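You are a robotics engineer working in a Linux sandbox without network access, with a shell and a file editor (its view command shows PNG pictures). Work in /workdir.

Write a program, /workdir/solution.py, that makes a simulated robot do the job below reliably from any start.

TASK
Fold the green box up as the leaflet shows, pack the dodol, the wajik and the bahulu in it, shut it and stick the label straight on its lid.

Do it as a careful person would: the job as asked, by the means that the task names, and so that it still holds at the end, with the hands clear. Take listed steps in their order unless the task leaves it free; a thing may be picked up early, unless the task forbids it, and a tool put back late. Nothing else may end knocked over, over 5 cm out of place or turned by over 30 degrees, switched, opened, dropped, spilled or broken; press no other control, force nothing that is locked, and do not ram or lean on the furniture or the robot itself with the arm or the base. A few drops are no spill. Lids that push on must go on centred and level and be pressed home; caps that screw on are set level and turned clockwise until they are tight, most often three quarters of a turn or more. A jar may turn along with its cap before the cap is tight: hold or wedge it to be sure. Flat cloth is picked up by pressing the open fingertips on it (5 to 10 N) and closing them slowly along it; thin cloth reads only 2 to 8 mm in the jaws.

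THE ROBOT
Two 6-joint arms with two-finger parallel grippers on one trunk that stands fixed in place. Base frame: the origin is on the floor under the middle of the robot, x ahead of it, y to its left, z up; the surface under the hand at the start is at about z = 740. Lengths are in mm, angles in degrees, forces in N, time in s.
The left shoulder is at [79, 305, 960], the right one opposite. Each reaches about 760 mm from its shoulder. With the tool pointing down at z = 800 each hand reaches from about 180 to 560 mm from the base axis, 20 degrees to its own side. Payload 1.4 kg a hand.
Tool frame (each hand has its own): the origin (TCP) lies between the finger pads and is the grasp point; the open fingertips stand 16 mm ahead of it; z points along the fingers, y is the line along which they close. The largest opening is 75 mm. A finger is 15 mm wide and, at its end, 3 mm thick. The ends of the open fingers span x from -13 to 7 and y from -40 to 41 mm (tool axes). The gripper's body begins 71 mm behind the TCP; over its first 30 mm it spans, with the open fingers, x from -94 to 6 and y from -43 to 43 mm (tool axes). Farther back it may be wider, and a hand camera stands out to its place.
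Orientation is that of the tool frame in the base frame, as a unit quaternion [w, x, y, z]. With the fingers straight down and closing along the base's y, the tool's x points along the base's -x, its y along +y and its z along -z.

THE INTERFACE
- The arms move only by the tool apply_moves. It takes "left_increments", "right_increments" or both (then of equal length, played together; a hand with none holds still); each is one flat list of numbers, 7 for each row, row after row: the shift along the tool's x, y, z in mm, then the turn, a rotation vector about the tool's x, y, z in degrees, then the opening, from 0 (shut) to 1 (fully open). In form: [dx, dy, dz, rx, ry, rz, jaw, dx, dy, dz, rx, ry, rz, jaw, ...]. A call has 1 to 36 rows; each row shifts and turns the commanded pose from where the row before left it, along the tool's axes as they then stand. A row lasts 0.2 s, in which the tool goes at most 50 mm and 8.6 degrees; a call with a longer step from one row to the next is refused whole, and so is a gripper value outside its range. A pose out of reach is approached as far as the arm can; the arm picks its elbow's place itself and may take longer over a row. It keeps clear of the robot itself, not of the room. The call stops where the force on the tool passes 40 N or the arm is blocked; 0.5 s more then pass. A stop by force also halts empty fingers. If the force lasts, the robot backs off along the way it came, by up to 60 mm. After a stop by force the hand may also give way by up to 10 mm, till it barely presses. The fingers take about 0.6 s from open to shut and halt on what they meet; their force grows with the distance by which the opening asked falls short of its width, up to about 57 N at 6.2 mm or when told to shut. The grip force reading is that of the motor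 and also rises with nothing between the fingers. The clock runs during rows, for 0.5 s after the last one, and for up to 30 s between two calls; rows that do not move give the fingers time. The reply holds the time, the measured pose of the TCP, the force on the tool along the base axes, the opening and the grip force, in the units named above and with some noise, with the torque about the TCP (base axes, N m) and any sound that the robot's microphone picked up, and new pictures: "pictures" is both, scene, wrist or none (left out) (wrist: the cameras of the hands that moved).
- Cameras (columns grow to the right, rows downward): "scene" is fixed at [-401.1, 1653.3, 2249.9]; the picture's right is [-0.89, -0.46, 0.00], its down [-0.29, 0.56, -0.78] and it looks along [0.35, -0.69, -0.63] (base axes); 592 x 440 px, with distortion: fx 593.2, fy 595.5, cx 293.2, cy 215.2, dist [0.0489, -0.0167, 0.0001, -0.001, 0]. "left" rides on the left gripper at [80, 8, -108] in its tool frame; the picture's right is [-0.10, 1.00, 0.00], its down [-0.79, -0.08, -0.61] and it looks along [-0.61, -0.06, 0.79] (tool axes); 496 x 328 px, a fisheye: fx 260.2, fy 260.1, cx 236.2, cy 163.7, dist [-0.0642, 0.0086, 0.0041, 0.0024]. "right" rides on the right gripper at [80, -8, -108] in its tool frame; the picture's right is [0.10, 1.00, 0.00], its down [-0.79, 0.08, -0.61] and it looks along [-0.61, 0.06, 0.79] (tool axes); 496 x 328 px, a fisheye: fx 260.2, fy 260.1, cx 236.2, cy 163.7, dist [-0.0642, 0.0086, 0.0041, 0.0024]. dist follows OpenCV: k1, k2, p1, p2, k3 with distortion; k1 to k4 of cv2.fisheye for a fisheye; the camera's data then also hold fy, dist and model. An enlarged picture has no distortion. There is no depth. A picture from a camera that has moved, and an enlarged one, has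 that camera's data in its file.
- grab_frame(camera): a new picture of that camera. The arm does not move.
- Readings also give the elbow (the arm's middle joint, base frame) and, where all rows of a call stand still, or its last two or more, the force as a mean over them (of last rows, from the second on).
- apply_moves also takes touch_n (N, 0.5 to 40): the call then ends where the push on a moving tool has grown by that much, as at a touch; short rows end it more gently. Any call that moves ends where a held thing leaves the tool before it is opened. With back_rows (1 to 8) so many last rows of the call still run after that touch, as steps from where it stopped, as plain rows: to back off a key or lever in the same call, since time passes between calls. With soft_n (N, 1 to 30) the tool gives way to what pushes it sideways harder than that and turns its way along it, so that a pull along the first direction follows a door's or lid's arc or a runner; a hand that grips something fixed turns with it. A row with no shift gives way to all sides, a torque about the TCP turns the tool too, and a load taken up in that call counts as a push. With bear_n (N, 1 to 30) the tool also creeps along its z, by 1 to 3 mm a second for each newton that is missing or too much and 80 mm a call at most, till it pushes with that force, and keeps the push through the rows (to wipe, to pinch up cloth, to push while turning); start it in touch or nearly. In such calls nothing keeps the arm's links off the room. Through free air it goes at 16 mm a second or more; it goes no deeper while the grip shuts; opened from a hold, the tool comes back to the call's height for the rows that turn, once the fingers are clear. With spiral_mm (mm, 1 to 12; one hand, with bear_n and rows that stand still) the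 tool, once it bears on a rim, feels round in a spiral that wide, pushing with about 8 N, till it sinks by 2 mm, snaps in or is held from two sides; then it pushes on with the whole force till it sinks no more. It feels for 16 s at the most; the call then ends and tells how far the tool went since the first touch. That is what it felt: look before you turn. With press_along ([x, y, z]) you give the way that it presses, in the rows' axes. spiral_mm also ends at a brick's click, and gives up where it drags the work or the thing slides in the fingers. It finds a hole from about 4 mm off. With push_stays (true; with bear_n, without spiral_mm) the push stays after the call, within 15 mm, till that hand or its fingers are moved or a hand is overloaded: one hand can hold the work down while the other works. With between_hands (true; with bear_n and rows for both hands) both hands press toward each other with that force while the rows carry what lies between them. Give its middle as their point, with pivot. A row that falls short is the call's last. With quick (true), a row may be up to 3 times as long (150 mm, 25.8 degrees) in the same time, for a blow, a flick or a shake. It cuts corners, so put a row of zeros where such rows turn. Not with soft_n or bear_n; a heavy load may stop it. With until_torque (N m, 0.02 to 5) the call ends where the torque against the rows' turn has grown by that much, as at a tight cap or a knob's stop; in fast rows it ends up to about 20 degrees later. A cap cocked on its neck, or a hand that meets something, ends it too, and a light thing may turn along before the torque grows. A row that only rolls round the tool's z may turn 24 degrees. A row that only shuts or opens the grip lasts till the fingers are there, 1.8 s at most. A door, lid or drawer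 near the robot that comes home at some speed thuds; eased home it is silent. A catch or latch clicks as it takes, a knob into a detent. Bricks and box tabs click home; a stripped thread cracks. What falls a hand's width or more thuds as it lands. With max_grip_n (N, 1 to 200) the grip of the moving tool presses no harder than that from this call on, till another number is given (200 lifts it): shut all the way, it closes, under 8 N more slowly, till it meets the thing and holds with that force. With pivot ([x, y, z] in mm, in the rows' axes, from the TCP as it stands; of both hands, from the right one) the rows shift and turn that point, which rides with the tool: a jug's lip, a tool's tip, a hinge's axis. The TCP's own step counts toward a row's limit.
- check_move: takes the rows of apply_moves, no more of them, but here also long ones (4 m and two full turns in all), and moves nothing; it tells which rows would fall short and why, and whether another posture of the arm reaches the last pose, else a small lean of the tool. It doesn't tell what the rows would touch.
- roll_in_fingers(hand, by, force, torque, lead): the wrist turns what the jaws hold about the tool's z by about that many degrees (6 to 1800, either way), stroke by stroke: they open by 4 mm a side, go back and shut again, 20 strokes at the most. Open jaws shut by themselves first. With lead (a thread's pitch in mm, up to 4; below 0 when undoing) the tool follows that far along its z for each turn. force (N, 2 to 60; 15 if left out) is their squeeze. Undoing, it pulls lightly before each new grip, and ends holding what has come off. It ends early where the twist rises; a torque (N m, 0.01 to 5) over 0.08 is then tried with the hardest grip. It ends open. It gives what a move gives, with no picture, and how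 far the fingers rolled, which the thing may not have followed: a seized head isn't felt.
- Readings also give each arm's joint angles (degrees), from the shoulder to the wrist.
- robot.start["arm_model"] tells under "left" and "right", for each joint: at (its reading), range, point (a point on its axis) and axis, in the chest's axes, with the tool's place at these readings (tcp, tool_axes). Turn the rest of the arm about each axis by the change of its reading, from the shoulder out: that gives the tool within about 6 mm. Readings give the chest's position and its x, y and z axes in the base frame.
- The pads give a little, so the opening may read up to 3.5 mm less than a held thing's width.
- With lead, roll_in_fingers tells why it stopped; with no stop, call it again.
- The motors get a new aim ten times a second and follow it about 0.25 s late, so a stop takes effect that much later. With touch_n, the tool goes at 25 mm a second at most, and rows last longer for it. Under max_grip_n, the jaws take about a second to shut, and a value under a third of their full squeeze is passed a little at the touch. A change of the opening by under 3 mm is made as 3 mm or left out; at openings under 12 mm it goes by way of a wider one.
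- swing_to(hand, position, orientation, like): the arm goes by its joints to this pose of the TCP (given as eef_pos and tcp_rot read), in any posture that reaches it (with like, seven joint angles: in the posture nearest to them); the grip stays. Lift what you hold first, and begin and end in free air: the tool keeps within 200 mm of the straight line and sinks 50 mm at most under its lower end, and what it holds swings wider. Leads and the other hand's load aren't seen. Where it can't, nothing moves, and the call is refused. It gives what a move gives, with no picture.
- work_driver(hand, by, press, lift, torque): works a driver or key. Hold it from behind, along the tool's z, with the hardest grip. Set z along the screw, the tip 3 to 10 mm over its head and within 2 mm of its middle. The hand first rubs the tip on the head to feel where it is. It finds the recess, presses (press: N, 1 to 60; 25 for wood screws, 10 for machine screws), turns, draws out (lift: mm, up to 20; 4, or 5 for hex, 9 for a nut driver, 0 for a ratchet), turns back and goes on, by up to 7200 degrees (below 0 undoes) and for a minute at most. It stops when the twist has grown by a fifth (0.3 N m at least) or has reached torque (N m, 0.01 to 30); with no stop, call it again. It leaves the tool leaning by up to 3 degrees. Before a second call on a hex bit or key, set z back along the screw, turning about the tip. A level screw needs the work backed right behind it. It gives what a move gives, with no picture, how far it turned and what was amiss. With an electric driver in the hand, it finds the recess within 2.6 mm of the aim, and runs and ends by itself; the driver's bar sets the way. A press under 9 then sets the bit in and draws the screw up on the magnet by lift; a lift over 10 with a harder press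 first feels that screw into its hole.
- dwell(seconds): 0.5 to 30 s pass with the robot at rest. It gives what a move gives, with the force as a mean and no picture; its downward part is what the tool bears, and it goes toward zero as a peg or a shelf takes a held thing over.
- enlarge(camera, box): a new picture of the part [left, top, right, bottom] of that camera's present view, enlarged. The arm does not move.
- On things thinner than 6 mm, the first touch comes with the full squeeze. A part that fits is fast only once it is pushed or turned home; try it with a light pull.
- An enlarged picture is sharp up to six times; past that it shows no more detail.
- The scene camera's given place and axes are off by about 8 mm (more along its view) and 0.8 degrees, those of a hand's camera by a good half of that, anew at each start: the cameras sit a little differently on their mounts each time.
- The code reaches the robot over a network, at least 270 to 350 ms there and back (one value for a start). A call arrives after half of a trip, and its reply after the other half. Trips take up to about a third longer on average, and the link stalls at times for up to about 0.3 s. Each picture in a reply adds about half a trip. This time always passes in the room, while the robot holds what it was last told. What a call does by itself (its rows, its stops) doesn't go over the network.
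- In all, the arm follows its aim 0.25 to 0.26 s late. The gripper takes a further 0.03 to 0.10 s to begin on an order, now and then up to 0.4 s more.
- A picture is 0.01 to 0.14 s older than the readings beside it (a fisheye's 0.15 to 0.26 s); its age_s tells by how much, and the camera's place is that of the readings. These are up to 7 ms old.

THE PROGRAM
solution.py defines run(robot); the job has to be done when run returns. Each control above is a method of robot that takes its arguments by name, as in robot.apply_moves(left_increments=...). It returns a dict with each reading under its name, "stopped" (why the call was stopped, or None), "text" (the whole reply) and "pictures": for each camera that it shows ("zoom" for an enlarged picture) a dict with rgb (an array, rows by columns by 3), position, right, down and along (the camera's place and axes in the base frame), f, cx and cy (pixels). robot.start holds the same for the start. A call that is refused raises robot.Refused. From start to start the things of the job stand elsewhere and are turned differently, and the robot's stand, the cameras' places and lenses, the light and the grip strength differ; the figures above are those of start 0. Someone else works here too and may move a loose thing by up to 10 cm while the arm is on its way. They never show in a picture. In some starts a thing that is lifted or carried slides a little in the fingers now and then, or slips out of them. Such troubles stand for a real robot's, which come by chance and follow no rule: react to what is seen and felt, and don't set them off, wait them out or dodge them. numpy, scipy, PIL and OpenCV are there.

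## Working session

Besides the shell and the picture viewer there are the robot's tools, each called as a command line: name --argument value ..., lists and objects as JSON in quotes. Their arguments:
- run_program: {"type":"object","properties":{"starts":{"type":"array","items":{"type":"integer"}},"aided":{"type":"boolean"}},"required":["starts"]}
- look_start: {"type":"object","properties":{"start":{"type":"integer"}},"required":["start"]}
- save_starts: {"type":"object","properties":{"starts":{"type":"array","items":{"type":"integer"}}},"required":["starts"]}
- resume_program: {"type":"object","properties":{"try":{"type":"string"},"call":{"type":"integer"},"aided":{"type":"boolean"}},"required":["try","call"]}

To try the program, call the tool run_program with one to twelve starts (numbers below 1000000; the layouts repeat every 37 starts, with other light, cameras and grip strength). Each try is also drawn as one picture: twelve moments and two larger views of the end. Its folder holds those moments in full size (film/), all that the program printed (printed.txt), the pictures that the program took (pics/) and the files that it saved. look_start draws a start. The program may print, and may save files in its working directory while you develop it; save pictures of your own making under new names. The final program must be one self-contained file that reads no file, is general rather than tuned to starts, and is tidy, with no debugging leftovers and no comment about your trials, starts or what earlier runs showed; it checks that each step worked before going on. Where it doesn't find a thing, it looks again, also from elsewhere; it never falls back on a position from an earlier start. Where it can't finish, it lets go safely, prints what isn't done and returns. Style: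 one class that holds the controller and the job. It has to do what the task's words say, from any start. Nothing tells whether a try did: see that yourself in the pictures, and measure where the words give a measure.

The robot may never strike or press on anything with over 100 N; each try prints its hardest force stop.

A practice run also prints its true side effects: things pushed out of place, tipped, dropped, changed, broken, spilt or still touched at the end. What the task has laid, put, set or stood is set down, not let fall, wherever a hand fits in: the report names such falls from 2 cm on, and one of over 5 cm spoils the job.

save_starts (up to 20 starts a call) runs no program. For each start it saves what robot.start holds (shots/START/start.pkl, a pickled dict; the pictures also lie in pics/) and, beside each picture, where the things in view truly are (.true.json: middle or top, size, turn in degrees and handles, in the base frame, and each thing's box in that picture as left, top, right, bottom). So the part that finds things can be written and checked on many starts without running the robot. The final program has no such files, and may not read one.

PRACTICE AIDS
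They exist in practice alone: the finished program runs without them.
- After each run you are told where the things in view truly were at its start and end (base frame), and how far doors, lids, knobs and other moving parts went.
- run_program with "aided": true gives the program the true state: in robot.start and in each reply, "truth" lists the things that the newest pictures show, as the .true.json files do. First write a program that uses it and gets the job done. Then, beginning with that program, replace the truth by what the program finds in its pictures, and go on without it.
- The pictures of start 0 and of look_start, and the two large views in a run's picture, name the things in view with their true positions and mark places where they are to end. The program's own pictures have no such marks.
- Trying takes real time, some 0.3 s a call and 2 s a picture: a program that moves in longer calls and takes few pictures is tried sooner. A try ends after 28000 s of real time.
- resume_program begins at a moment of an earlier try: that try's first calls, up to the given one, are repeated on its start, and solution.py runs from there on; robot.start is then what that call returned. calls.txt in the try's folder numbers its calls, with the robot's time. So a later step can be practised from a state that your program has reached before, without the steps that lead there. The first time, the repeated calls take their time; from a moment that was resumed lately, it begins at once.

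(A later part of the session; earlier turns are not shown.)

```bash
cd /workdir && cat > an50.py <<'E'
import re,glob
for f in sorted(glob.glob('runs/04[567]_start*/out.txt')):
    L=open(f).read().split('\n'); blocks=[]
    for l in L:
        if l.startswith('==='): blocks.append([l])
        elif blocks: blocks[-1].append(l)
    for b in blocks:
        m=re.match(r'=== roll (left|right) by (\w)',b[0])
        if not m or not any('click' in l for l in b): continue
        o='r' if m[1]=='left' else 'l'; oh='l' if m[2]=='r' else 'r'
        rows=[l for l in b if re.match(r'\[\d+\] \S+ t=',l)]
        seq=[(l.split()[1],re.search(r' %sbe=([-\d.]+)'%o,l),re.search(r'\| %s tip\[([^\]]*)\].*? w([\d.]+)'%oh,l),re.search(r' bw=([\d.]+)',l)) for l in rows]
        e=[(p,float(x[1])) for p,x,_,_ in seq if x]; t=[(' '.join('%.0f'%float(v) for v in x[1].split()),x[2]) for _,_,x,_ in seq if x]
        ch=[e[0]]+[c for a,c in zip(e,e[1:]) if abs(a[1]-c[1])>2.5] if e else []
        print(f[5:-8].replace('_start','/'),m[1][0],'hold',t[0][0],'->',t[-1][0],'w',t[0][1],'n',len(rows),' '.join('%s:%.0f'%c for c in ch)[:110])
        break
E
python3 an50.py
```

```text
045/38 r hold -127 -7 3 -> -126 -3 2 w 45.2 n 35 over:70
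045/41 l hold 126 -5 4 -> 126 -2 5 w 44.8 n 28 over:78
045/47 l hold 123 15 3 -> 124 31 4 w 69.2 n 89 over:69 f-13:61
045/48 l hold 121 -4 3 -> 118 -2 2 w 69.8 n 62 over:77
045/49 l hold 158 9 5 -> 152 59 5 w 0.0 n 106 over:74
045/53 l hold 124 0 4 -> 124 11 4 w 69.8 n 45 over:77
045/54 l hold 122 -5 2 -> 121 -4 2 w 69.7 n 22 over:76
045/55 l hold 130 -8 4 -> 130 -3 4 w 69.6 n 30 over:75
045/57 l hold 158 48 5 -> 158 45 5 w 0.0 n 25 over:70
045/62 r hold -151 3 -1 -> -150 1 -0 w 69.8 n 15 over:78
045/63 l hold 163 8 -0 -> 160 10 1 w 0.0 n 25 over:75
046/45 l hold 124 -1 4 -> 118 3 4 w 69.4 n 66 over:70
046/51 l hold 126 -2 3 -> 125 1 2 w 44.7 n 19 over:60
046/56 r hold -128 -11 -0 -> -124 -6 1 w 69.7 n 17 over:67
046/75 l hold 122 -3 4 -> 122 -1 4 w 70.0 n 80 over:73
046/77 l hold 122 -2 1 -> 122 9 2 w 69.8 n 76 over:74
046/79 l hold 124 -4 3 -> 121 -4 2 w 69.5 n 22 over:73
046/80 l hold 48 6 4 -> 45 5 5 w 44.5 n 51 over:66
046/81 l hold 118 -1 1 -> 118 -2 2 w 69.9 n 17 over:75
046/85 l hold 126 -3 2 -> 125 -2 2 w 70.1 n 20 over:67
046/87 l hold 155 1 3 -> 154 4 3 w 0.0 n 23 over:78
047/112 l hold 122 -2 4 -> 116 -2 6 w 69.9 n 37 over:76
047/122 l hold 121 -4 3 -> 119 -1 3 w 69.7 n 24 over:72
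047/27 l hold 122 0 4 -> 130 14 4 w 69.9 n 50 over:75 f-13:60
047/28 l hold 121 -1 3 -> 120 0 3 w 69.6 n 26 over:73
047/29 l hold 124 -2 3 -> 124 0 3 w 69.7 n 42 over:75
047/30 l hold 131 2 5 -> 123 1 5 w 69.6 n 30 over:74 f-27:78
047/31 l hold 125 -8 3 -> 123 -5 3 w 70.0 n 46 over:76
047/32 l hold 122 -3 5 -> 122 -11 6 w 44.8 n 18 over:78
047/33 r hold -149 8 2 -> -147 11 1 w 0.0 n 21 over:76
047/35 l hold 121 -4 4 -> 124 8 4 w 69.7 n 50 over:79
047/36 l hold 123 6 3 -> 124 5 3 w 69.9 n 27 over:78
```

```bash
cd /workdir && cat > e81.py <<'E'
from ed import edit
edit('40_fold.py',
('''        step.disturbs = [panel.parent, name.split()[0] + " wing"] if "ear" in name else ()
''','''        if "ear" in name:
            ears = [name.split()[0] + end for end in (" front ear", " back ear")]
            step.disturbs = [panel.parent, name.split()[0] + " wing", *ears]
            step.gaps = {h: gaps + 7 * (min(self.angles[ear] for ear in ears) > 45) for h, gaps in step.gaps.items()}
'''))
E
cp src/40_fold.py /tmp/40.py; PYTHONPATH=. python3 e81.py && ./mk.sh x2 && sed -i 's/def inspect(s, h, after, \*more):/def inspect(s, h, after, *more, **kw):/' dry.py
sed -i "s/'here' if j else/('here gap %.0f cost %.0f'%(j.step.gaps[j.hand][j.index]-7,j.cost)) if j else/" t90.py
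(timeout 200 python3 t90.py 047_start27 047_start28 047_start29 047_start30 046_start51 & timeout 200 python3 t90.py 047_start31 047_start32 047_start33 047_start35 047_start36; wait) 2>&1 | tail -20
```

```text
047_start31 28 insight [1.2, 1.2] ['push right back ear'] slide 9s
047_start32 23 insight [np.float64(1.06), 1.2] ['push right back ear'] slide 5s
047_start33 26 insight [1.2, np.float64(1.16)] ['push left back ear'] slide 5s
047_start35 19 insight [1.2, 1.2] ['push right back ear'] here gap -7 cost -46 4s
047_start36 24 insight [1.2, 1.2] ['push right back ear'] here gap -6 cost -45 4s
047_start27 27 insight [1.2, 1.2] ['push right back ear'] NONE 23s
047_start28 27 insight [np.float64(1.19), 1.2] ['push right back ear'] slide 8s
047_start29 31 insight [np.float64(1.06), 1.2] ['push right back ear'] here gap -7 cost -39 4s
047_start30 22 insight [1.2, 1.2] ['push right back ear'] slide 5s
046_start51 22 insight [1.2, 1.2] ['push right back ear'] slide 6s
```

```bash
cd /workdir && cp /tmp/40.py src/40_fold.py && cat > e81.py <<'E'
from ed import edit
edit('40_fold.py',
('''        step.disturbs = [panel.parent, name.split()[0] + " wing"] if "ear" in name else ()
''','''        step.disturbs = [panel.parent, name.split()[0] + " wing"] if "ear" in name else []
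        if "back ear" in name and self.angles[name.replace("back", "front")] > 45:
            step.disturbs.append(name.replace("back", "front"))
            step.gaps = {h: gaps + BRUSH for h, gaps in step.gaps.items()}
'''),
('''> 1 else 64)''','''> 1 else 62)'''))
edit('01_const.py',
('''# Pressing a rolled wall home''','''# How much nearer than usual the fingers may pass a front ear that is already in, on their way to the back ear.
BRUSH = 6.5
# Pressing a rolled wall home'''))
E
PYTHONPATH=. python3 e81.py && ./mk.sh x2 && (timeout 200 python3 t90.py 047_start29 047_start30 046_start51 047_start35 > v/t90.txt 2>&1 &) ; cd /workdir; timeout 170 ./st.sh 22 2 3; cat v/t90.txt
```

```text
22 robot 152 s; real 66 s; calls 63
steps 3 fold
END Over()
[63] end t=151.6 B366,-57,741,-93,0 liw=27.1 riw=26.4
047_start29 31 insight [np.float64(1.06), 1.2] ['push right back ear'] slide 5s
047_start30 22 insight [1.2, 1.2] ['push right back ear'] slide 6s
046_start51 22 insight [1.2, 1.2] ['push right back ear'] slide 6s
047_start35 19 insight [1.2, 1.2] ['push right back ear'] here gap -6 cost -42 5s
```

```bash
cd /workdir && cat sim/go.py | head -60; cat smoke.py | head -40; cat src/00_head.py | head -40; cat src/99_run.py
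```

```text
"""go.py start [checkpoint [state place [steps]]]: runs solution.py on my stand-in, in sim/out/run_startN (TAG=x: run_startN_x)"""
import sys, os, time
os.environ['OPENBLAS_NUM_THREADS'] = '1'; sys.path.insert(0, '/workdir/sim'); import sim, pickle, traceback
from sim import *
n = int(sys.argv[1]); src = open('/workdir/solution.py').read(); base = f'/workdir/sim/out/run_start{n}'
d = base + ('_' + os.environ['TAG'] if 'TAG' in os.environ else ''); os.makedirs(d, exist_ok=True); os.chdir(d); open('prog.py', 'w').write(src); sys.path.insert(0, d)
t = time.time(); import prog
pre2 = dict(front=82); pre3 = dict(pre2, tuck=22); pre4 = dict(pre3, back=63, tuck=28); pre5 = dict(pre4, back=85); pre6 = dict(pre5, front_ear=70, back_ear=70)
pre6b = dict(pre6, inner=38, top=8); pre7 = dict(pre6, outer=90, top=90, inner=90, front=88, back=88, front_ear=90, back_ear=90); pre8 = dict(pre7, wing=86); pre9 = dict(pre8, tuck=52)
if len(sys.argv) > 2:
    k = int(sys.argv[2]); f = f'ck{k}.pkl'; state, r, calls = pickle.load(open(f if k and os.path.exists(f) else base + '/' + f, 'rb')); p = prog.Dev(r); p.__dict__.update({a: b for a, b in state.items() if a not in ('robot', 'panels', 'edges', 'hand', 'fingers', 'radii', 'rim')}); p.robot.n = calls
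    if len(sys.argv) > 3:
        for name, v in eval(sys.argv[3]).items():
            name = name.replace('_', ' ')
            for m in [name] if name in p.angles else ['left ' + name, 'right ' + name]: p.angles[m] = v; i = r.cn.index(m); r.d.qpos[r.ca[i]] = np.radians(v); r.rest[i] = v; p.unsure[m] = 3.
        for h in HANDS: p.park(h)
        P = planar(*eval(sys.argv[4]), 740.05); a = r.m.jnt_qposadr[r.m.body('floor').jntadr[0]]; r.d.qpos[a:a + 3] = P[:3, 3] / 1e3; r.d.qpos[a + 3:a + 7] = Rotation.from_matrix(P[:3, :3]).as_quat()[[3, 0, 1, 2]]
        r.d.qvel[:] = 0; mj.mj_forward(r.m, r.d); r.idle(1); p.box_places.append(np.array(eval(sys.argv[4]), float)); p.touched = True; p.adjust(); p.wait(.5); p.inspect('left', {})
        if len(sys.argv) > 5: prog.STEPS = int(sys.argv[5]) + vars(p).get("k", 0)
else: r = sim.Robot(n)
r.film = True; r.log = prog.OUT
try: prog.experiment(p, k or .1) if len(sys.argv) > 2 else prog.run(r)
except Exception: prog.say(traceback.format_exc())
finally: pickle.dump(r.frames, open('frames.pkl', 'wb')); print(n, 'robot', round(r.d.time), 's; real', round(time.time() - t), 's; calls', r.calls)
"""smoke.py ckfile : runs solution.py against an ideal fake robot (exceptions only)"""
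import sys, os, pickle, numpy as np
from scipy.spatial.transform import Rotation as R
state, start, truth, n = pickle.load(open(sys.argv[1], 'rb')); N = sys.argv[1].split('start')[1].split('/')[0]
os.makedirs(f'/workdir/sim/out/smoke_start{N}', exist_ok=True); os.chdir(f'/workdir/sim/out/smoke_start{N}')
class Fake:
    Refused = RuntimeError
    def __init__(s): s.r = dict(state['reply']); s.r['pictures'] = {**start['pictures'], 'zoom': start['pictures']['scene']}; s.start = s.r; s.r['stopped'] = None
    def apply_moves(s, **k):
        s.r = dict(s.r)
        for h in ('left', 'right'):
            rows = np.reshape(k.get(h + '_increments', []), (-1, 7)); w, x, y, z = s.r[h + '_tcp_rot']; q = R.from_quat([x, y, z, w]); p = np.array(s.r[h + '_eef_pos'])
            for row in rows:
                assert 0 <= row[6] <= 1; p = p + q.apply(row[:3]); q = q * R.from_rotvec(row[3:6], degrees=True); s.r[h + '_grip_width'] = max(2, row[6] * 75)
            s.r[h + '_eef_pos'] = p; s.r[h + '_tcp_rot'] = q.as_quat()[[3, 0, 1, 2]]
        s.r['t'] += 1; return s.r
    def __getattr__(s, k): return lambda **kw: s.r
G = {}; exec(open('/workdir/solution.py').read(), G); G['run'](Fake()); print(open('out.txt').read()[-int(sys.argv[2]) if len(sys.argv) > 2 else -1500:])
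"""Folds the gift box, packs the three sweets, shuts the lid and sticks the label on it.

Lengths are in mm, angles in degrees, forces in N. The box frame lies on the table under the
middle of the box's floor: x along the long side, y toward the lid, z up.
"""
import re
from contextlib import suppress
from copy import copy
from types import SimpleNamespace

import cv2
import numpy as np
from scipy.ndimage import map_coordinates
from scipy.sparse import coo_matrix
from scipy.sparse.csgraph import dijkstra
from scipy.spatial import cKDTree
from scipy.spatial.transform import Rotation

HANDS = ("left", "right")
OTHER = {"left": "right", "right": "left"}
SIDE = {"left": 1, "right": -1}
X, Y, Z = np.eye(3)
TABLE = 740.0
TIP = 17.3
OPEN = 75.0


def sin(a):
    return np.sin(np.radians(a))


def cos(a):
    return np.cos(np.radians(a))


def wrap(a):
    return (a + 180) % 360 - 180


def norm(v):


def run(robot):
    Packer(robot).work()
```

```bash
cd /workdir && cat > t93.py <<'E'
exec(open('/workdir/t90.py').read().split('for run in')[0])
run='047_start28'; k=first_after_click(run); p=ck(run,k)
st=p.raise_step('right',120); P(st.disturbs, st.holders.touch)
try: p.doubt_wall(st,'left')
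except Snag as e: P(e, st.after, st.mishaps, p.unsure)
p.angles.update(st.after); p.angles.update({'left front ear':58,'left back ear':78}); P([s.title for r,s in p.folding_steps()])
p.angles.update({'left front ear':70}); P([s.title for r,s in p.folding_steps()])
E
timeout 60 python3 t93.py; ./mk.sh && rm -rf src_048 && cp -r src src_048 && cp solution.py /tmp/final048.py && wc solution.py && cat > /tmp/fin.py <<'E'
import sys, os, time
os.environ['OPENBLAS_NUM_THREADS']='1'; sys.path.insert(0,'/workdir/sim'); import sim
G={}; exec(open('/workdir/solution.py').read(),G); G['PATIENCE']=100
P=G['Packer']; np=G['np']
def fm(p,view):
    h=view.hand; a=p.arms[h]; a.mean[12:18]=a.learnt[12:18]=p.robot.err[h][12:18]; a.weight[12:18,12:18]=np.diag(np.repeat((.1,.6),3)**-2.)
P.fit_mount=fm
os.makedirs('/tmp/finrun',exist_ok=True); os.chdir('/tmp/finrun')
r=sim.Robot(22); r.film=False; r.log=sys.stdout
p=P(r); p.work(); print(p.reply['t'], {k:round(v) for k,v in p.angles.items() if abs(v)>3})
p.slack=8; t=p.reply['t']; p.inspect('left',{},elsewhere=p.slack>4); print('inspected',p.unseen,p.reply['t']-t)
E
timeout 150 python3 /tmp/fin.py 2>&1 | tail -8; grep -n "truth\|say(\|START\|open(" solution.py
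```

```text
[] ['left front ear', 'left back ear', 'left outer', 'left top', 'left inner']
a side wall has come open {'left outer': 18, 'left top': 40, 'left inner': 70} [{'left outer': 50, 'left top': 40, 'left inner': 70}] {'front': 1.0, 'back': np.float64(1.112638891439903), 'lid': np.float64(1.2343851464004305), 'tuck': np.float64(1.5770351879406281), 'left wing': np.float64(1.399065620720192), 'right front ear': 2.5, 'right back ear': 2.5, 'right outer': 0.2, 'right top': 0.2, 'right inner': 2.5, 'right wing': np.float64(1.413092389535163), 'left front ear': 7.0, 'left back ear': 7.0, 'left outer': 7.0, 'left top': 7.0, 'left inner': 7.0}
['push left front ear']
['raise left', 'raise left', 'fold right inner from 56 to 112', 'fold right inner from 56 to 95', 'fold right inner from 66 to 112', 'fold right inner from 66 to 100', 'fold right inner from 84 to 95']
  2906  21198 169049 solution.py
not done: the box is not folded
122.7 {'right inner': 26}
inspected 0 3.8999999999999915
```

```bash
cd /workdir
cmp solution.py /tmp/final048.py
```

```text
(no output)
```

run_program --starts '[162,163,164,165,166,167,168,169,170,171,172,173]' --aided false

```text
start 162: the program ran to its end; ended at 2719 s after 901 calls; force stops 0; side effects: none; picture: runs/048_start162/film.png
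truly, at the start (base frame, mm): green box middle [283.0, -23.0, 741.0], turned -118.0 degrees; dodol middle [352.0, 327.0, 749.0], turned 154.0 degrees; green box inside top [287.0, -24.0, 743.0], turned -118.0 degrees; wajik middle [370.0, 463.0, 749.0], turned -123.0 degrees; bahulu middle [229.0, 311.0, 749.0], turned 44.0 degrees; label middle [302.0, -341.0, 815.0], turned -126.0 degrees; green box front wall middle [208.0, 17.0, 741.0], turned to 0.0 degrees (shut 90.0, open 0.0); green box back wall middle [359.0, -62.0, 741.0], turned to -0.0 degrees (shut 90.0, open 0.0); green box right outer wall middle [223.0, -138.0, 741.0], turned to -0.0 degrees (shut 90.0, open 0.0); green box right front ear middle [154.0, -89.0, 741.0], turned to -0.0 degrees (shut 90.0, open 0.0); green box right back ear middle [303.0, -167.0, 741.0], turned to 0.0 degrees (shut 90.0, open 0.0); green box right wall top middle [207.0, -169.0, 741.0], turned to 0.0 degrees (shut 90.0, open 0.0); green box left outer wall middle [344.0, 92.0, 741.0], turned to -0.0 degrees (shut 90.0, open 0.0); green box left inner wall middle [376.0, 154.0, 741.0], turned to 0.0 degrees (shut 90.0, open 0.0); green box left front ear middle [264.0, 122.0, 741.0], turned to -0.0 degrees (shut 90.0, open 0.0); green box left back ear middle [413.0, 43.0, 741.0], turned to 0.0 degrees (shut 90.0, open 0.0)
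truly, at the end (base frame, mm): green box middle [343.0, 32.0, 742.0], turned -47.0 degrees; dodol middle [352.0, 327.0, 749.0], turned 154.0 degrees; wajik middle [370.0, 463.0, 749.0], turned -123.0 degrees; bahulu middle [229.0, 311.0, 749.0], turned 44.0 degrees; label middle [302.0, -341.0, 815.0], turned -126.0 degrees; label feeder middle [337.0, -366.0, 777.0], turned -126.0 degrees; green box left inner wall middle [243.0, 141.0, 825.0], turned to 34.7 degrees (shut 90.0, open 0.0); green box left wall top middle [247.0, 137.0, 791.0], turned to 0.4 degrees (shut 90.0, open 0.0); green box left lid wing middle [282.0, 112.0, 831.0], turned to -55.0 degrees (shut 90.0, open 0.0); green box left back ear middle [301.0, 126.0, 773.0], turned to 82.2 degrees (shut 90.0, open 0.0); green box left outer wall middle [262.0, 120.0, 765.0], turned to 48.4 degrees (shut 90.0, open 0.0); green box left front ear middle [243.0, 79.0, 777.0], turned to 71.1 degrees (shut 90.0, open 0.0); green box right front ear middle [381.0, -71.0, 777.0], turned to 75.2 degrees (shut 90.0, open 0.0); green box back wall middle [385.0, 70.0, 773.0], turned to 85.5 degrees (shut 90.0, open 0.0); green box lid middle [348.0, 36.0, 812.0], turned to 86.1 degrees (shut 90.0, open 0.0); green box right inner wall middle [469.0, -106.0, 766.0], turned to 51.2 degrees (shut 90.0, open 0.0)
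truly, parts that move: green box front wall turns from 90 (shut) to 0 (open) degrees: 0 at the start, 0 to 138.9 on the way, 71.8 at the end; green box back wall turns from 90 (shut) to 0 (open) degrees: -0 at the start, -0.1 to 143.6 on the way, 85.5 at the end; green box right outer wall turns from 90 (shut) to 0 (open) degrees: -0 at the start, -1 to 4.4 on the way, -0 at the end; green box right front ear turns from 90 (shut) to 0 (open) degrees: -0 at the start, -5.9 to 130.7 on the way, 75.2 at the end; green box right back ear turns from 90 (shut) to 0 (open) degrees: 0 at the start, -16.5 to 128.6 on the way, 69.3 at the end; green box right wall top turns from 90 (shut) to 0 (open) degrees: 0 at the start, -1.4 to 10.2 on the way, 1.1 at the end; green box left outer wall turns from 90 (shut) to 0 (open) degrees: -0 at the start, -0.1 to 90.7 on the way, 48.4 at the end; green box left inner wall turns from 90 (shut) to 0 (open) degrees: 0 at the start, -0.4 to 105.1 on the way, 34.7 at the end
trying again: no step can be done with the box where it is
trying again: no step can be done with the box where it is
trying again: no step can be done with the box where it is
trying again: no step can be done with the box where it is
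trying again: no step can be done with the box where it is
trying again: no step can be done with the box where it is
trying again: no step can be done with the box where it is
trying again: no step can be done with the box where it is
trying again: no step can be done with the box where it is
trying again: no step can be done with the box where it is
trying again: no step can be done with the box where it is
trying again: no step can be done with the box where it is
trying again: the flap is not in the fingers
trying again: no step can be done with the box where it is
trying again: no step can be done with the box where it is
trying again: no step can be done with the box where it is
trying again: no step can be done with the box where it is
trying again: no step can be done with the box where it is
trying again: no step can be done with the box where it is
trying again: no step can be done with the box where it is
trying again: no step can be done with the box where it is
trying again: no step can be done with the box where it is
trying again: no step can be done with the box where it is
trying again: no step can be done with the box where it is
trying again: no step can be done with the box where it is
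trying again: no step can be done with the box where it is
trying again: the flap is not in the fingers
trying again: no step can be done with the box where it is
trying again: the box is not as it was
trying again: no step can be done with the box where it is
not done: the box is not folded

start 163: the program ran to its end; ended at 1822 s after 668 calls; force stops 0; side effects: none; picture: runs/048_start163/film.png
truly, at the start (base frame, mm): green box middle [514.0, 98.0, 741.0], turned 135.0 degrees; dodol middle [667.0, 267.0, 749.0], turned 68.0 degrees; green box inside top [512.0, 95.0, 743.0], turned 135.0 degrees; wajik middle [398.0, 494.0, 749.0], turned -56.0 degrees; bahulu middle [487.0, 371.0, 749.0], turned -44.0 degrees; label middle [536.0, -284.0, 815.0], turned -66.0 degrees; green box tuck flap middle [339.0, -80.0, 741.0], turned to -0.0 degrees (shut 90.0, open 0.0); green box right lid wing middle [317.0, 54.0, 741.0], turned to 0.0 degrees (shut 90.0, open 0.0); green box lid middle [395.0, -23.0, 741.0], turned to -0.0 degrees (shut 90.0, open 0.0); green box right inner wall middle [373.0, 237.0, 741.0], turned to 0.0 degrees (shut 90.0, open 0.0); green box right back ear middle [371.0, 121.0, 741.0], turned to 0.0 degrees (shut 90.0, open 0.0); green box right wall top middle [397.0, 213.0, 741.0], turned to 0.0 degrees (shut 90.0, open 0.0); green box back wall middle [454.0, 37.0, 741.0], turned to -0.0 degrees (shut 90.0, open 0.0); green box left lid wing middle [474.0, -101.0, 741.0], turned to 0.0 degrees (shut 90.0, open 0.0); green box right outer wall middle [422.0, 189.0, 741.0], turned to -0.0 degrees (shut 90.0, open 0.0); green box right front ear middle [489.0, 241.0, 741.0], turned to -0.0 degrees (shut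 90.0, open 0.0)
truly, at the end (base frame, mm): label middle [438.0, 84.0, 804.0], turned 40.0 degrees; green box front wall middle [413.0, 132.0, 773.0], turned to 89.2 degrees (shut 90.0, open 0.0); green box tuck flap middle [415.0, 129.0, 772.0], turned to 88.3 degrees (shut 90.0, open 0.0); green box left wall top middle [521.0, 150.0, 806.0], turned to 72.6 degrees (shut 90.0, open 0.0); green box lid middle [448.0, 90.0, 802.0], turned to 91.3 degrees (shut 90.0, open 0.0); label feeder middle [575.0, -267.0, 777.0], turned -67.0 degrees; green box left lid wing middle [514.0, 143.0, 779.0], turned to 93.9 degrees (shut 90.0, open 0.0); green box left inner wall middle [518.0, 148.0, 776.0], turned to 106.5 degrees (shut 90.0, open 0.0); green box left outer wall middle [524.0, 153.0, 773.0], turned to 89.8 degrees (shut 90.0, open 0.0); green box right wall top middle [374.0, 29.0, 805.0], turned to 88.9 degrees (shut 90.0, open 0.0); green box right lid wing middle [382.0, 34.0, 779.0], turned to 91.9 degrees (shut 90.0, open 0.0); green box right inner wall middle [377.0, 32.0, 774.0], turned to 90.4 degrees (shut 90.0, open 0.0); green box right outer wall middle [372.0, 27.0, 773.0], turned to 89.6 degrees (shut 90.0, open 0.0)
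truly, parts that move: green box tuck flap turns from 90 (shut) to 0 (open) degrees: -0 at the start, -13.8 to 134.6 on the way, 88.3 at the end; green box right lid wing turns from 90 (shut) to 0 (open) degrees: 0 at the start, -1.1 to 153.9 on the way, 91.9 at the end; green box lid turns from 90 (shut) to 0 (open) degrees: -0 at the start, -0.9 to 91.5 on the way, 91.3 at the end; green box right inner wall turns from 90 (shut) to 0 (open) degrees: 0 at the start, 0 to 139.8 on the way, 90.4 at the end; green box right back ear turns from 90 (shut) to 0 (open) degrees: 0 at the start, -11.9 to 127.6 on the way, 89.5 at the end; green box right wall top turns from 90 (shut) to 0 (open) degrees: 0 at the start, -2.7 to 90 on the way, 88.9 at the end; green box back wall turns from 90 (shut) to 0 (open) degrees: -0 at the start, -0 to 141.9 on the way, 91.2 at the end; green box left lid wing turns from 90 (shut) to 0 (open) degrees: 0 at the start, 0 to 157.5 on the way, 93.9 at the end
trying again: the arm stopped: right hand out of reach, approached as far as the arm can: row 3 (row 3: the arm would meet the other arm; short by 14.0 mm and 0.0 degrees)
trying again: the box is not as it was
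done

start 164: the program ran to its end; ended at 2403 s after 909 calls; force stops 1, the hardest at 40 N; side effects: none; picture: runs/048_start164/film.png
truly, at the start (base frame, mm): green box middle [541.0, 69.0, 741.0], turned 121.0 degrees; dodol middle [671.0, 373.0, 749.0], turned 31.0 degrees; green box inside top [537.0, 67.0, 743.0], turned 121.0 degrees; wajik middle [449.0, 377.0, 749.0], turned -13.0 degrees; bahulu middle [334.0, 316.0, 749.0], turned -56.0 degrees; label middle [558.0, -236.0, 815.0], turned -126.0 degrees; green box tuck flap middle [327.0, -61.0, 741.0], turned to -0.0 degrees (shut 90.0, open 0.0); green box lid middle [396.0, -19.0, 741.0], turned to -0.0 degrees (shut 90.0, open 0.0); green box right lid wing middle [338.0, 75.0, 741.0], turned to 0.0 degrees (shut 90.0, open 0.0); green box left lid wing middle [453.0, -114.0, 741.0], turned to 0.0 degrees (shut 90.0, open 0.0); green box right inner wall middle [437.0, 239.0, 741.0], turned to 0.0 degrees (shut 90.0, open 0.0); green box back wall middle [467.0, 24.0, 741.0], turned to -0.0 degrees (shut 90.0, open 0.0); green box right wall top middle [455.0, 210.0, 741.0], turned to 0.0 degrees (shut 90.0, open 0.0); green box right back ear middle [407.0, 126.0, 741.0], turned to 0.0 degrees (shut 90.0, open 0.0); green box right outer wall middle [473.0, 180.0, 741.0], turned to -0.0 degrees (shut 90.0, open 0.0); green box left back ear middle [530.0, -77.0, 741.0], turned to 0.0 degrees (shut 90.0, open 0.0)
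truly, at the end (base frame, mm): dodol middle [400.0, -49.0, 752.0], turned 148.0 degrees; wajik middle [449.0, 377.0, 749.0], turned -13.0 degrees; label middle [558.0, -236.0, 815.0], turned -126.0 degrees; green box tuck flap middle [420.0, -110.0, 808.0], turned to 102.9 degrees (shut 90.0, open 0.0); green box front wall middle [417.0, -114.0, 773.0], turned to 89.3 degrees (shut 90.0, open 0.0); label feeder middle [592.0, -261.0, 777.0], turned -126.0 degrees; green box lid middle [448.0, -66.0, 820.0], turned to 71.4 degrees (shut 90.0, open 0.0); green box right lid wing middle [517.0, -120.0, 798.0], turned to 88.6 degrees (shut 90.0, open 0.0); green box right wall top middle [526.0, -121.0, 805.0], turned to 84.9 degrees (shut 90.0, open 0.0); green box left lid wing middle [372.0, -25.0, 798.0], turned to 90.3 degrees (shut 90.0, open 0.0); green box right inner wall middle [523.0, -119.0, 774.0], turned to 94.4 degrees (shut 90.0, open 0.0); green box right outer wall middle [529.0, -123.0, 773.0], turned to 89.6 degrees (shut 90.0, open 0.0); green box left wall top middle [367.0, -16.0, 805.0], turned to 85.0 degrees (shut 90.0, open 0.0); green box left inner wall middle [370.0, -19.0, 774.0], turned to 94.3 degrees (shut 90.0, open 0.0); green box left outer wall middle [364.0, -15.0, 773.0], turned to 89.6 degrees (shut 90.0, open 0.0)
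truly, parts that move: green box tuck flap turns from 90 (shut) to 0 (open) degrees: -0 at the start, -59.5 to 141.3 on the way, 102.9 at the end; green box lid turns from 90 (shut) to 0 (open) degrees: -0 at the start, -6.4 to 82.7 on the way, 71.4 at the end; green box right lid wing turns from 90 (shut) to 0 (open) degrees: 0 at the start, 0 to 160.4 on the way, 88.6 at the end; green box left lid wing turns from 90 (shut) to 0 (open) degrees: 0 at the start, 0 to 153.3 on the way, 90.3 at the end; green box right inner wall turns from 90 (shut) to 0 (open) degrees: 0 at the start, -0.2 to 138.9 on the way, 94.4 at the end; green box back wall turns from 90 (shut) to 0 (open) degrees: -0 at the start, -0.1 to 143.6 on the way, 91.1 at the end; green box right wall top turns from 90 (shut) to 0 (open) degrees: 0 at the start, -3.1 to 85.4 on the way, 84.9 at the end; green box right back ear turns from 90 (shut) to 0 (open) degrees: 0 at the start, -3.9 to 124.2 on the way, 89.5 at the end
trying again: the arm stopped: stopped in row 9 (left hand): the force on the tool passed its limit at 40 N (the readings are from after the stop); the commanded pose is now the measured one
trying again: no step can be done with the box where it is
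trying again: no step can be done with the box where it is
trying again: the right hand has no free way
trying again: no step can be done with the box where it is
trying again: the arm stopped: stopped in row 9 (left hand): the held thing left the tool; the commanded pose is now the measured one
trying again: no step can be done with the box where it is
trying again: no step can be done with the box where it is
trying again: no step can be done with the box where it is
not done: the lid is not shut

start 165: the program ran to its end; ended at 1994 s after 734 calls; force stops 0; side effects: none; picture: runs/048_start165/film.png
truly, at the start (base frame, mm): green box middle [524.0, 63.0, 741.0], turned 72.0 degrees; dodol middle [525.0, 402.0, 749.0], turned 42.0 degrees; green box inside top [520.0, 64.0, 743.0], turned 72.0 degrees; wajik middle [394.0, 534.0, 749.0], turned -65.0 degrees; bahulu middle [310.0, 282.0, 749.0], turned 92.0 degrees; label middle [388.0, -309.0, 815.0], turned -50.0 degrees; green box left lid wing middle [328.0, 10.0, 741.0], turned to 0.0 degrees (shut 90.0, open 0.0); green box right lid wing middle [396.0, 220.0, 741.0], turned to 0.0 degrees (shut 90.0, open 0.0); green box tuck flap middle [286.0, 140.0, 741.0], turned to -0.0 degrees (shut 90.0, open 0.0); green box left back ear middle [407.0, -24.0, 741.0], turned to 0.0 degrees (shut 90.0, open 0.0); green box lid middle [362.0, 115.0, 741.0], turned to -0.0 degrees (shut 90.0, open 0.0); green box right back ear middle [480.0, 202.0, 741.0], turned to 0.0 degrees (shut 90.0, open 0.0); green box left wall top middle [473.0, -94.0, 741.0], turned to 0.0 degrees (shut 90.0, open 0.0); green box left inner wall middle [462.0, -126.0, 741.0], turned to 0.0 degrees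 (shut 90.0, open 0.0); green box left outer wall middle [484.0, -61.0, 741.0], turned to -0.0 degrees (shut 90.0, open 0.0); green box back wall middle [442.0, 89.0, 741.0], turned to -0.0 degrees (shut 90.0, open 0.0)
truly, at the end (base frame, mm): green box middle [325.0, 55.0, 741.0], turned -112.0 degrees; label middle [314.0, 48.0, 804.0], turned 71.0 degrees; label feeder middle [421.0, -282.0, 777.0], turned -50.0 degrees; green box left wall top middle [360.0, 143.0, 805.0], turned to 77.4 degrees (shut 90.0, open 0.0); green box left outer wall middle [361.0, 146.0, 773.0], turned to 89.7 degrees (shut 90.0, open 0.0); green box left inner wall middle [358.0, 140.0, 775.0], turned to 101.8 degrees (shut 90.0, open 0.0); green box left lid wing middle [358.0, 135.0, 779.0], turned to 89.4 degrees (shut 90.0, open 0.0); green box front wall middle [274.0, 75.0, 773.0], turned to 89.2 degrees (shut 90.0, open 0.0); green box tuck flap middle [277.0, 73.0, 772.0], turned to 88.4 degrees (shut 90.0, open 0.0); green box lid middle [325.0, 54.0, 802.0], turned to 91.2 degrees (shut 90.0, open 0.0); green box right wall top middle [290.0, -34.0, 805.0], turned to 80.1 degrees (shut 90.0, open 0.0); green box right outer wall middle [288.0, -37.0, 773.0], turned to 89.6 degrees (shut 90.0, open 0.0); green box right inner wall middle [291.0, -30.0, 775.0], turned to 99.1 degrees (shut 90.0, open 0.0); green box back wall middle [374.0, 35.0, 773.0], turned to 91.2 degrees (shut 90.0, open 0.0)
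truly, parts that move: green box left lid wing turns from 90 (shut) to 0 (open) degrees: 0 at the start, 0 to 149.9 on the way, 89.4 at the end; green box right lid wing turns from 90 (shut) to 0 (open) degrees: 0 at the start, -2.8 to 153.8 on the way, 90.5 at the end; green box tuck flap turns from 90 (shut) to 0 (open) degrees: -0 at the start, -10.3 to 148.6 on the way, 88.4 at the end; green box left back ear turns from 90 (shut) to 0 (open) degrees: 0 at the start, -8.1 to 127.7 on the way, 89.5 at the end; green box lid turns from 90 (shut) to 0 (open) degrees: -0 at the start, -1.4 to 91.5 on the way, 91.2 at the end; green box right back ear turns from 90 (shut) to 0 (open) degrees: 0 at the start, -20.7 to 132.5 on the way, 89.5 at the end; green box left wall top turns from 90 (shut) to 0 (open) degrees: 0 at the start, -0.5 to 82 on the way, 77.4 at the end; green box left inner wall turns from 90 (shut) to 0 (open) degrees: 0 at the start, 0 to 125.7 on the way, 101.8 at the end
trying again: no step can be done with the box where it is
done

start 166: the program ran to its end; ended at 763 s after 255 calls; force stops 0; side effects: none; picture: runs/048_start166/film.png
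truly, at the start (base frame, mm): green box middle [440.0, -18.0, 741.0], turned -63.0 degrees; dodol middle [582.0, 296.0, 749.0], turned 52.0 degrees; green box inside top [444.0, -17.0, 743.0], turned -63.0 degrees; wajik middle [715.0, 310.0, 749.0], turned 29.0 degrees; bahulu middle [460.0, 468.0, 749.0], turned 62.0 degrees; label middle [489.0, -323.0, 815.0], turned -64.0 degrees; label feeder middle [527.0, -304.0, 777.0], turned -64.0 degrees; green box right front ear middle [420.0, -163.0, 741.0], turned to -0.0 degrees (shut 90.0, open 0.0); green box right inner wall middle [532.0, -195.0, 741.0], turned to 0.0 degrees (shut 90.0, open 0.0); green box right wall top middle [516.0, -165.0, 741.0], turned to 0.0 degrees (shut 90.0, open 0.0); green box right outer wall middle [500.0, -134.0, 741.0], turned to -0.0 degrees (shut 90.0, open 0.0); green box front wall middle [365.0, -58.0, 741.0], turned to 0.0 degrees (shut 90.0, open 0.0)
truly, at the end (base frame, mm): green box middle [477.0, 260.0, 48.0], turned -82.0 degrees; dodol middle [582.0, 296.0, 749.0], turned 52.0 degrees; green box inside top [474.0, 259.0, 45.0], turned -82.0 degrees; wajik middle [715.0, 310.0, 749.0], turned 29.0 degrees; bahulu middle [460.0, 468.0, 749.0], turned 62.0 degrees; label middle [489.0, -323.0, 815.0], turned -64.0 degrees; label feeder middle [527.0, -304.0, 777.0], turned -64.0 degrees
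truly, parts that move: green box right front ear turns from 90 (shut) to 0 (open) degrees: -0 at the start, -9.4 to -0 on the way, -1.1 at the end; green box right inner wall turns from 90 (shut) to 0 (open) degrees: 0 at the start, 0 to 0 on the way, 0 at the end; green box right wall top turns from 90 (shut) to 0 (open) degrees: 0 at the start, 0 to 0.1 on the way, 0.1 at the end; green box right outer wall turns from 90 (shut) to 0 (open) degrees: -0 at the start, -0 to 0.1 on the way, -0 at the end; green box front wall turns from 90 (shut) to 0 (open) degrees: 0 at the start, 0 to 141 on the way, 83.3 at the end; green box left back ear turns from 90 (shut) to 0 (open) degrees: 0 at the start, 0 to 0.6 on the way, 0.6 at the end; green box left inner wall turns from 90 (shut) to 0 (open) degrees: 0 at the start, -0.4 to 37.3 on the way, 17.4 at the end; green box left wall top turns from 90 (shut) to 0 (open) degrees: 0 at the start, -0.1 to 4.3 on the way, 0.6 at the end
trying again: the flap is not in the fingers
trying again: the flap is not in the fingers
trying again: the flap is not in the fingers
not done: the box is not folded

start 167: the program ran to its end; ended at 2006 s after 736 calls; force stops 1, the hardest at 40 N; side effects: none; picture: runs/048_start167/film.png
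truly, at the start (base frame, mm): green box middle [343.0, 121.0, 741.0], turned -106.0 degrees; dodol middle [522.0, 490.0, 749.0], turned 60.0 degrees; green box inside top [347.0, 120.0, 743.0], turned -106.0 degrees; wajik middle [497.0, 344.0, 749.0], turned 119.0 degrees; bahulu middle [410.0, 464.0, 749.0], turned -160.0 degrees; label middle [550.0, -291.0, 815.0], turned -87.0 degrees; green box right wall top middle [296.0, -37.0, 741.0], turned to 0.0 degrees (shut 90.0, open 0.0); green box right outer wall middle [306.0, -4.0, 741.0], turned to -0.0 degrees (shut 90.0, open 0.0); green box right inner wall middle [287.0, -70.0, 741.0], turned to 0.0 degrees (shut 90.0, open 0.0); green box right front ear middle [229.0, 31.0, 741.0], turned to -0.0 degrees (shut 90.0, open 0.0); green box right back ear middle [390.0, -17.0, 741.0], turned to 0.0 degrees (shut 90.0, open 0.0); green box left front ear middle [296.0, 259.0, 741.0], turned to -0.0 degrees (shut 90.0, open 0.0); green box front wall middle [261.0, 145.0, 741.0], turned to 0.0 degrees (shut 90.0, open 0.0); green box left wall top middle [389.0, 279.0, 741.0], turned to 0.0 degrees (shut 90.0, open 0.0); green box left inner wall middle [399.0, 312.0, 741.0], turned to 0.0 degrees (shut 90.0, open 0.0); green box left outer wall middle [380.0, 246.0, 741.0], turned to -0.0 degrees (shut 90.0, open 0.0)
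truly, at the end (base frame, mm): green box middle [438.0, 89.0, 741.0], turned -61.0 degrees; green box inside top [442.0, 91.0, 743.0], turned -61.0 degrees; label middle [438.0, 96.0, 804.0], turned -61.0 degrees; green box left wall top middle [392.0, 172.0, 805.0], turned to 89.0 degrees (shut 90.0, open 0.0); green box left outer wall middle [390.0, 175.0, 773.0], turned to 89.6 degrees (shut 90.0, open 0.0); green box left lid wing middle [397.0, 164.0, 779.0], turned to 91.7 degrees (shut 90.0, open 0.0); green box lid middle [439.0, 89.0, 802.0], turned to 91.3 degrees (shut 90.0, open 0.0); label feeder middle [593.0, -289.0, 777.0], turned -87.0 degrees; green box back wall middle [485.0, 115.0, 773.0], turned to 91.2 degrees (shut 90.0, open 0.0); green box tuck flap middle [393.0, 63.0, 772.0], turned to 88.3 degrees (shut 90.0, open 0.0); green box front wall middle [391.0, 62.0, 773.0], turned to 89.2 degrees (shut 90.0, open 0.0)
truly, parts that move: green box right wall top turns from 90 (shut) to 0 (open) degrees: 0 at the start, -0.7 to 83.7 on the way, 79.4 at the end; green box right outer wall turns from 90 (shut) to 0 (open) degrees: -0 at the start, -0.1 to 90.9 on the way, 89.7 at the end; green box right inner wall turns from 90 (shut) to 0 (open) degrees: 0 at the start, -0.1 to 125.9 on the way, 99.9 at the end; green box right front ear turns from 90 (shut) to 0 (open) degrees: -0 at the start, -11.1 to 124.9 on the way, 89.5 at the end; green box right back ear turns from 90 (shut) to 0 (open) degrees: 0 at the start, -3.5 to 131.4 on the way, 89.5 at the end; green box left front ear turns from 90 (shut) to 0 (open) degrees: -0 at the start, -11.1 to 129.4 on the way, 89.5 at the end; green box front wall turns from 90 (shut) to 0 (open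) degrees: 0 at the start, 0 to 141.8 on the way, 89.2 at the end; green box left wall top turns from 90 (shut) to 0 (open) degrees: 0 at the start, -3 to 90.7 on the way, 89 at the end
trying again: the arm stopped: stopped in row 12 (left hand): the force on the tool passed its limit at 40 N (the readings are from after the stop); the commanded pose is now the measured one
trying again: no step can be done with the box where it is
trying again: no step can be done with the box where it is
trying again: no step can be done with the box where it is
trying again: no step can be done with the box where it is
done

start 168: the program ran to its end; ended at 2595 s after 952 calls; force stops 1, the hardest at 42 N; side effects: none; picture: runs/048_start168/film.png
truly, at the start (base frame, mm): green box middle [367.0, 59.0, 741.0], turned -65.0 degrees; dodol middle [460.0, 486.0, 749.0], turned 169.0 degrees; green box inside top [370.0, 60.0, 743.0], turned -65.0 degrees; wajik middle [400.0, 334.0, 749.0], turned 74.0 degrees; bahulu middle [369.0, 443.0, 749.0], turned -8.0 degrees; label middle [430.0, -319.0, 815.0], turned -115.0 degrees; green box front wall middle [290.0, 22.0, 741.0], turned to 0.0 degrees (shut 90.0, open 0.0); green box left inner wall middle [282.0, 239.0, 741.0], turned to 0.0 degrees (shut 90.0, open 0.0); green box left wall top middle [296.0, 208.0, 741.0], turned to 0.0 degrees (shut 90.0, open 0.0); green box left front ear middle [240.0, 130.0, 741.0], turned to -0.0 degrees (shut 90.0, open 0.0); green box left back ear middle [392.0, 202.0, 741.0], turned to 0.0 degrees (shut 90.0, open 0.0); green box right front ear middle [341.0, -85.0, 741.0], turned to -0.0 degrees (shut 90.0, open 0.0); green box left outer wall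 middle [311.0, 176.0, 741.0], turned to -0.0 degrees (shut 90.0, open 0.0); green box left lid wing middle [473.0, 231.0, 741.0], turned to 0.0 degrees (shut 90.0, open 0.0); green box right outer wall middle [422.0, -59.0, 741.0], turned to -0.0 degrees (shut 90.0, open 0.0); green box back wall middle [444.0, 95.0, 741.0], turned to -0.0 degrees (shut 90.0, open 0.0)
truly, at the end (base frame, mm): green box middle [323.0, 113.0, 741.0], turned -120.0 degrees; label middle [328.0, 112.0, 804.0], turned -119.0 degrees; green box left wall top middle [371.0, 195.0, 805.0], turned to 81.2 degrees (shut 90.0, open 0.0); label feeder middle [469.0, -338.0, 777.0], turned -115.0 degrees; green box left outer wall middle [373.0, 198.0, 773.0], turned to 89.6 degrees (shut 90.0, open 0.0); green box left lid wing middle [368.0, 188.0, 779.0], turned to 89.1 degrees (shut 90.0, open 0.0); green box front wall middle [276.0, 140.0, 773.0], turned to 89.2 degrees (shut 90.0, open 0.0); green box tuck flap middle [279.0, 139.0, 772.0], turned to 88.5 degrees (shut 90.0, open 0.0); green box lid middle [323.0, 113.0, 802.0], turned to 91.2 degrees (shut 90.0, open 0.0); green box back wall middle [369.0, 86.0, 773.0], turned to 91.2 degrees (shut 90.0, open 0.0); green box right wall top middle [275.0, 31.0, 805.0], turned to 82.5 degrees (shut 90.0, open 0.0); green box right inner wall middle [277.0, 34.0, 774.0], turned to 96.8 degrees (shut 90.0, open 0.0); green box right outer wall middle [273.0, 28.0, 773.0], turned to 89.6 degrees (shut 90.0, open 0.0)
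truly, parts that move: green box front wall turns from 90 (shut) to 0 (open) degrees: 0 at the start, 0 to 140.9 on the way, 89.2 at the end; green box left inner wall turns from 90 (shut) to 0 (open) degrees: 0 at the start, -0.4 to 138.8 on the way, 98.1 at the end; green box left wall top turns from 90 (shut) to 0 (open) degrees: 0 at the start, -0.6 to 82.5 on the way, 81.2 at the end; green box left front ear turns from 90 (shut) to 0 (open) degrees: -0 at the start, -9.4 to 125.9 on the way, 89.5 at the end; green box left back ear turns from 90 (shut) to 0 (open) degrees: 0 at the start, -14.3 to 119.7 on the way, 89.5 at the end; green box right front ear turns from 90 (shut) to 0 (open) degrees: -0 at the start, -9.4 to 122.5 on the way, 89.5 at the end; green box left outer wall turns from 90 (shut) to 0 (open) degrees: -0 at the start, -0.2 to 90.6 on the way, 89.6 at the end; green box left lid wing turns from 90 (shut) to 0 (open) degrees: 0 at the start, 0 to 153.4 on the way, 89.1 at the end
trying again: no step can be done with the box where it is
trying again: no step can be done with the box where it is
trying again: no step can be done with the box where it is
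trying again: no step can be done with the box where it is
trying again: no step can be done with the box where it is
trying again: no step can be done with the box where it is
trying again: no step can be done with the box where it is
trying again: no step can be done with the box where it is
trying again: no step can be done with the box where it is
trying again: the box is not as it was
trying again: no step can be done with the box where it is
trying again: no step can be done with the box where it is
trying again: no step can be done with the box where it is
trying again: no step can be done with the box where it is
trying again: no step can be done with the box where it is
trying again: no step can be done with the box where it is
done

start 169: the program ran to its end; ended at 2092 s after 787 calls; force stops 1, the hardest at 40 N; side effects: none; picture: runs/048_start169/film.png
truly, at the start (base frame, mm): green box middle [324.0, -73.0, 741.0], turned -74.0 degrees; dodol middle [523.0, 227.0, 749.0], turned -177.0 degrees; green box inside top [328.0, -72.0, 743.0], turned -74.0 degrees; wajik middle [301.0, 406.0, 749.0], turned -122.0 degrees; bahulu middle [433.0, 231.0, 749.0], turned -87.0 degrees; label middle [482.0, -347.0, 815.0], turned -82.0 degrees; green box front wall middle [242.0, -97.0, 741.0], turned to 0.0 degrees (shut 90.0, open 0.0); green box right outer wall middle [360.0, -198.0, 741.0], turned to -0.0 degrees (shut 90.0, open 0.0); green box right front ear middle [276.0, -210.0, 741.0], turned to -0.0 degrees (shut 90.0, open 0.0); green box back wall middle [407.0, -50.0, 741.0], turned to -0.0 degrees (shut 90.0, open 0.0); green box right wall top middle [370.0, -232.0, 741.0], turned to 0.0 degrees (shut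 90.0, open 0.0); green box right back ear middle [438.0, -164.0, 741.0], turned to 0.0 degrees (shut 90.0, open 0.0); green box left outer wall middle [289.0, 52.0, 741.0], turned to -0.0 degrees (shut 90.0, open 0.0); green box left front ear middle [211.0, 18.0, 741.0], turned to -0.0 degrees (shut 90.0, open 0.0); green box right inner wall middle [379.0, -265.0, 741.0], turned to 0.0 degrees (shut 90.0, open 0.0); green box left back ear middle [373.0, 64.0, 741.0], turned to 0.0 degrees (shut 90.0, open 0.0)
truly, at the end (base frame, mm): green box middle [450.0, 47.0, 741.0], turned -55.0 degrees; green box inside top [454.0, 50.0, 743.0], turned -55.0 degrees; label middle [456.0, 49.0, 804.0], turned -57.0 degrees; label feeder middle [524.0, -341.0, 777.0], turned -82.0 degrees; green box left wall top middle [396.0, 126.0, 805.0], turned to 79.7 degrees (shut 90.0, open 0.0); green box left outer wall middle [394.0, 128.0, 773.0], turned to 89.6 degrees (shut 90.0, open 0.0); green box left inner wall middle [398.0, 122.0, 775.0], turned to 99.5 degrees (shut 90.0, open 0.0); green box left lid wing middle [402.0, 119.0, 779.0], turned to 90.9 degrees (shut 90.0, open 0.0); green box lid middle [451.0, 47.0, 802.0], turned to 91.3 degrees (shut 90.0, open 0.0)
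truly, parts that move: green box front wall turns from 90 (shut) to 0 (open) degrees: 0 at the start, 0 to 139.1 on the way, 89.2 at the end; green box right outer wall turns from 90 (shut) to 0 (open) degrees: -0 at the start, -0.2 to 90.5 on the way, 89.6 at the end; green box right front ear turns from 90 (shut) to 0 (open) degrees: -0 at the start, -6.3 to 127.2 on the way, 89.5 at the end; green box back wall turns from 90 (shut) to 0 (open) degrees: -0 at the start, -0.1 to 144.5 on the way, 91.2 at the end; green box right wall top turns from 90 (shut) to 0 (open) degrees: 0 at the start, -2.7 to 81.3 on the way, 80.5 at the end; green box right back ear turns from 90 (shut) to 0 (open) degrees: 0 at the start, -18.9 to 126.1 on the way, 89.5 at the end; green box left outer wall turns from 90 (shut) to 0 (open) degrees: -0 at the start, -0.1 to 90.5 on the way, 89.6 at the end; green box left front ear turns from 90 (shut) to 0 (open) degrees: -0 at the start, -6.3 to 133 on the way, 89.5 at the end
trying again: the flap is not in the fingers
trying again: the arm stopped: stopped in row 14 (right hand): the force on the tool passed its limit at 40 N (the readings are from after the stop); the commanded pose is now the measured one
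trying again: no step can be done with the box where it is
trying again: the step would fall short: row 1 (row 1: the arm would meet the other arm; short by 37.0 mm and 4.0 degrees; no clear posture reaches the last pose from here; it does with the tool turned by [13.0, -7.0, 1.0] degrees about the base axes)
done

start 170: the program ran to its end; ended at 2098 s after 824 calls; force stops 0; side effects: none; picture: runs/048_start170/film.png
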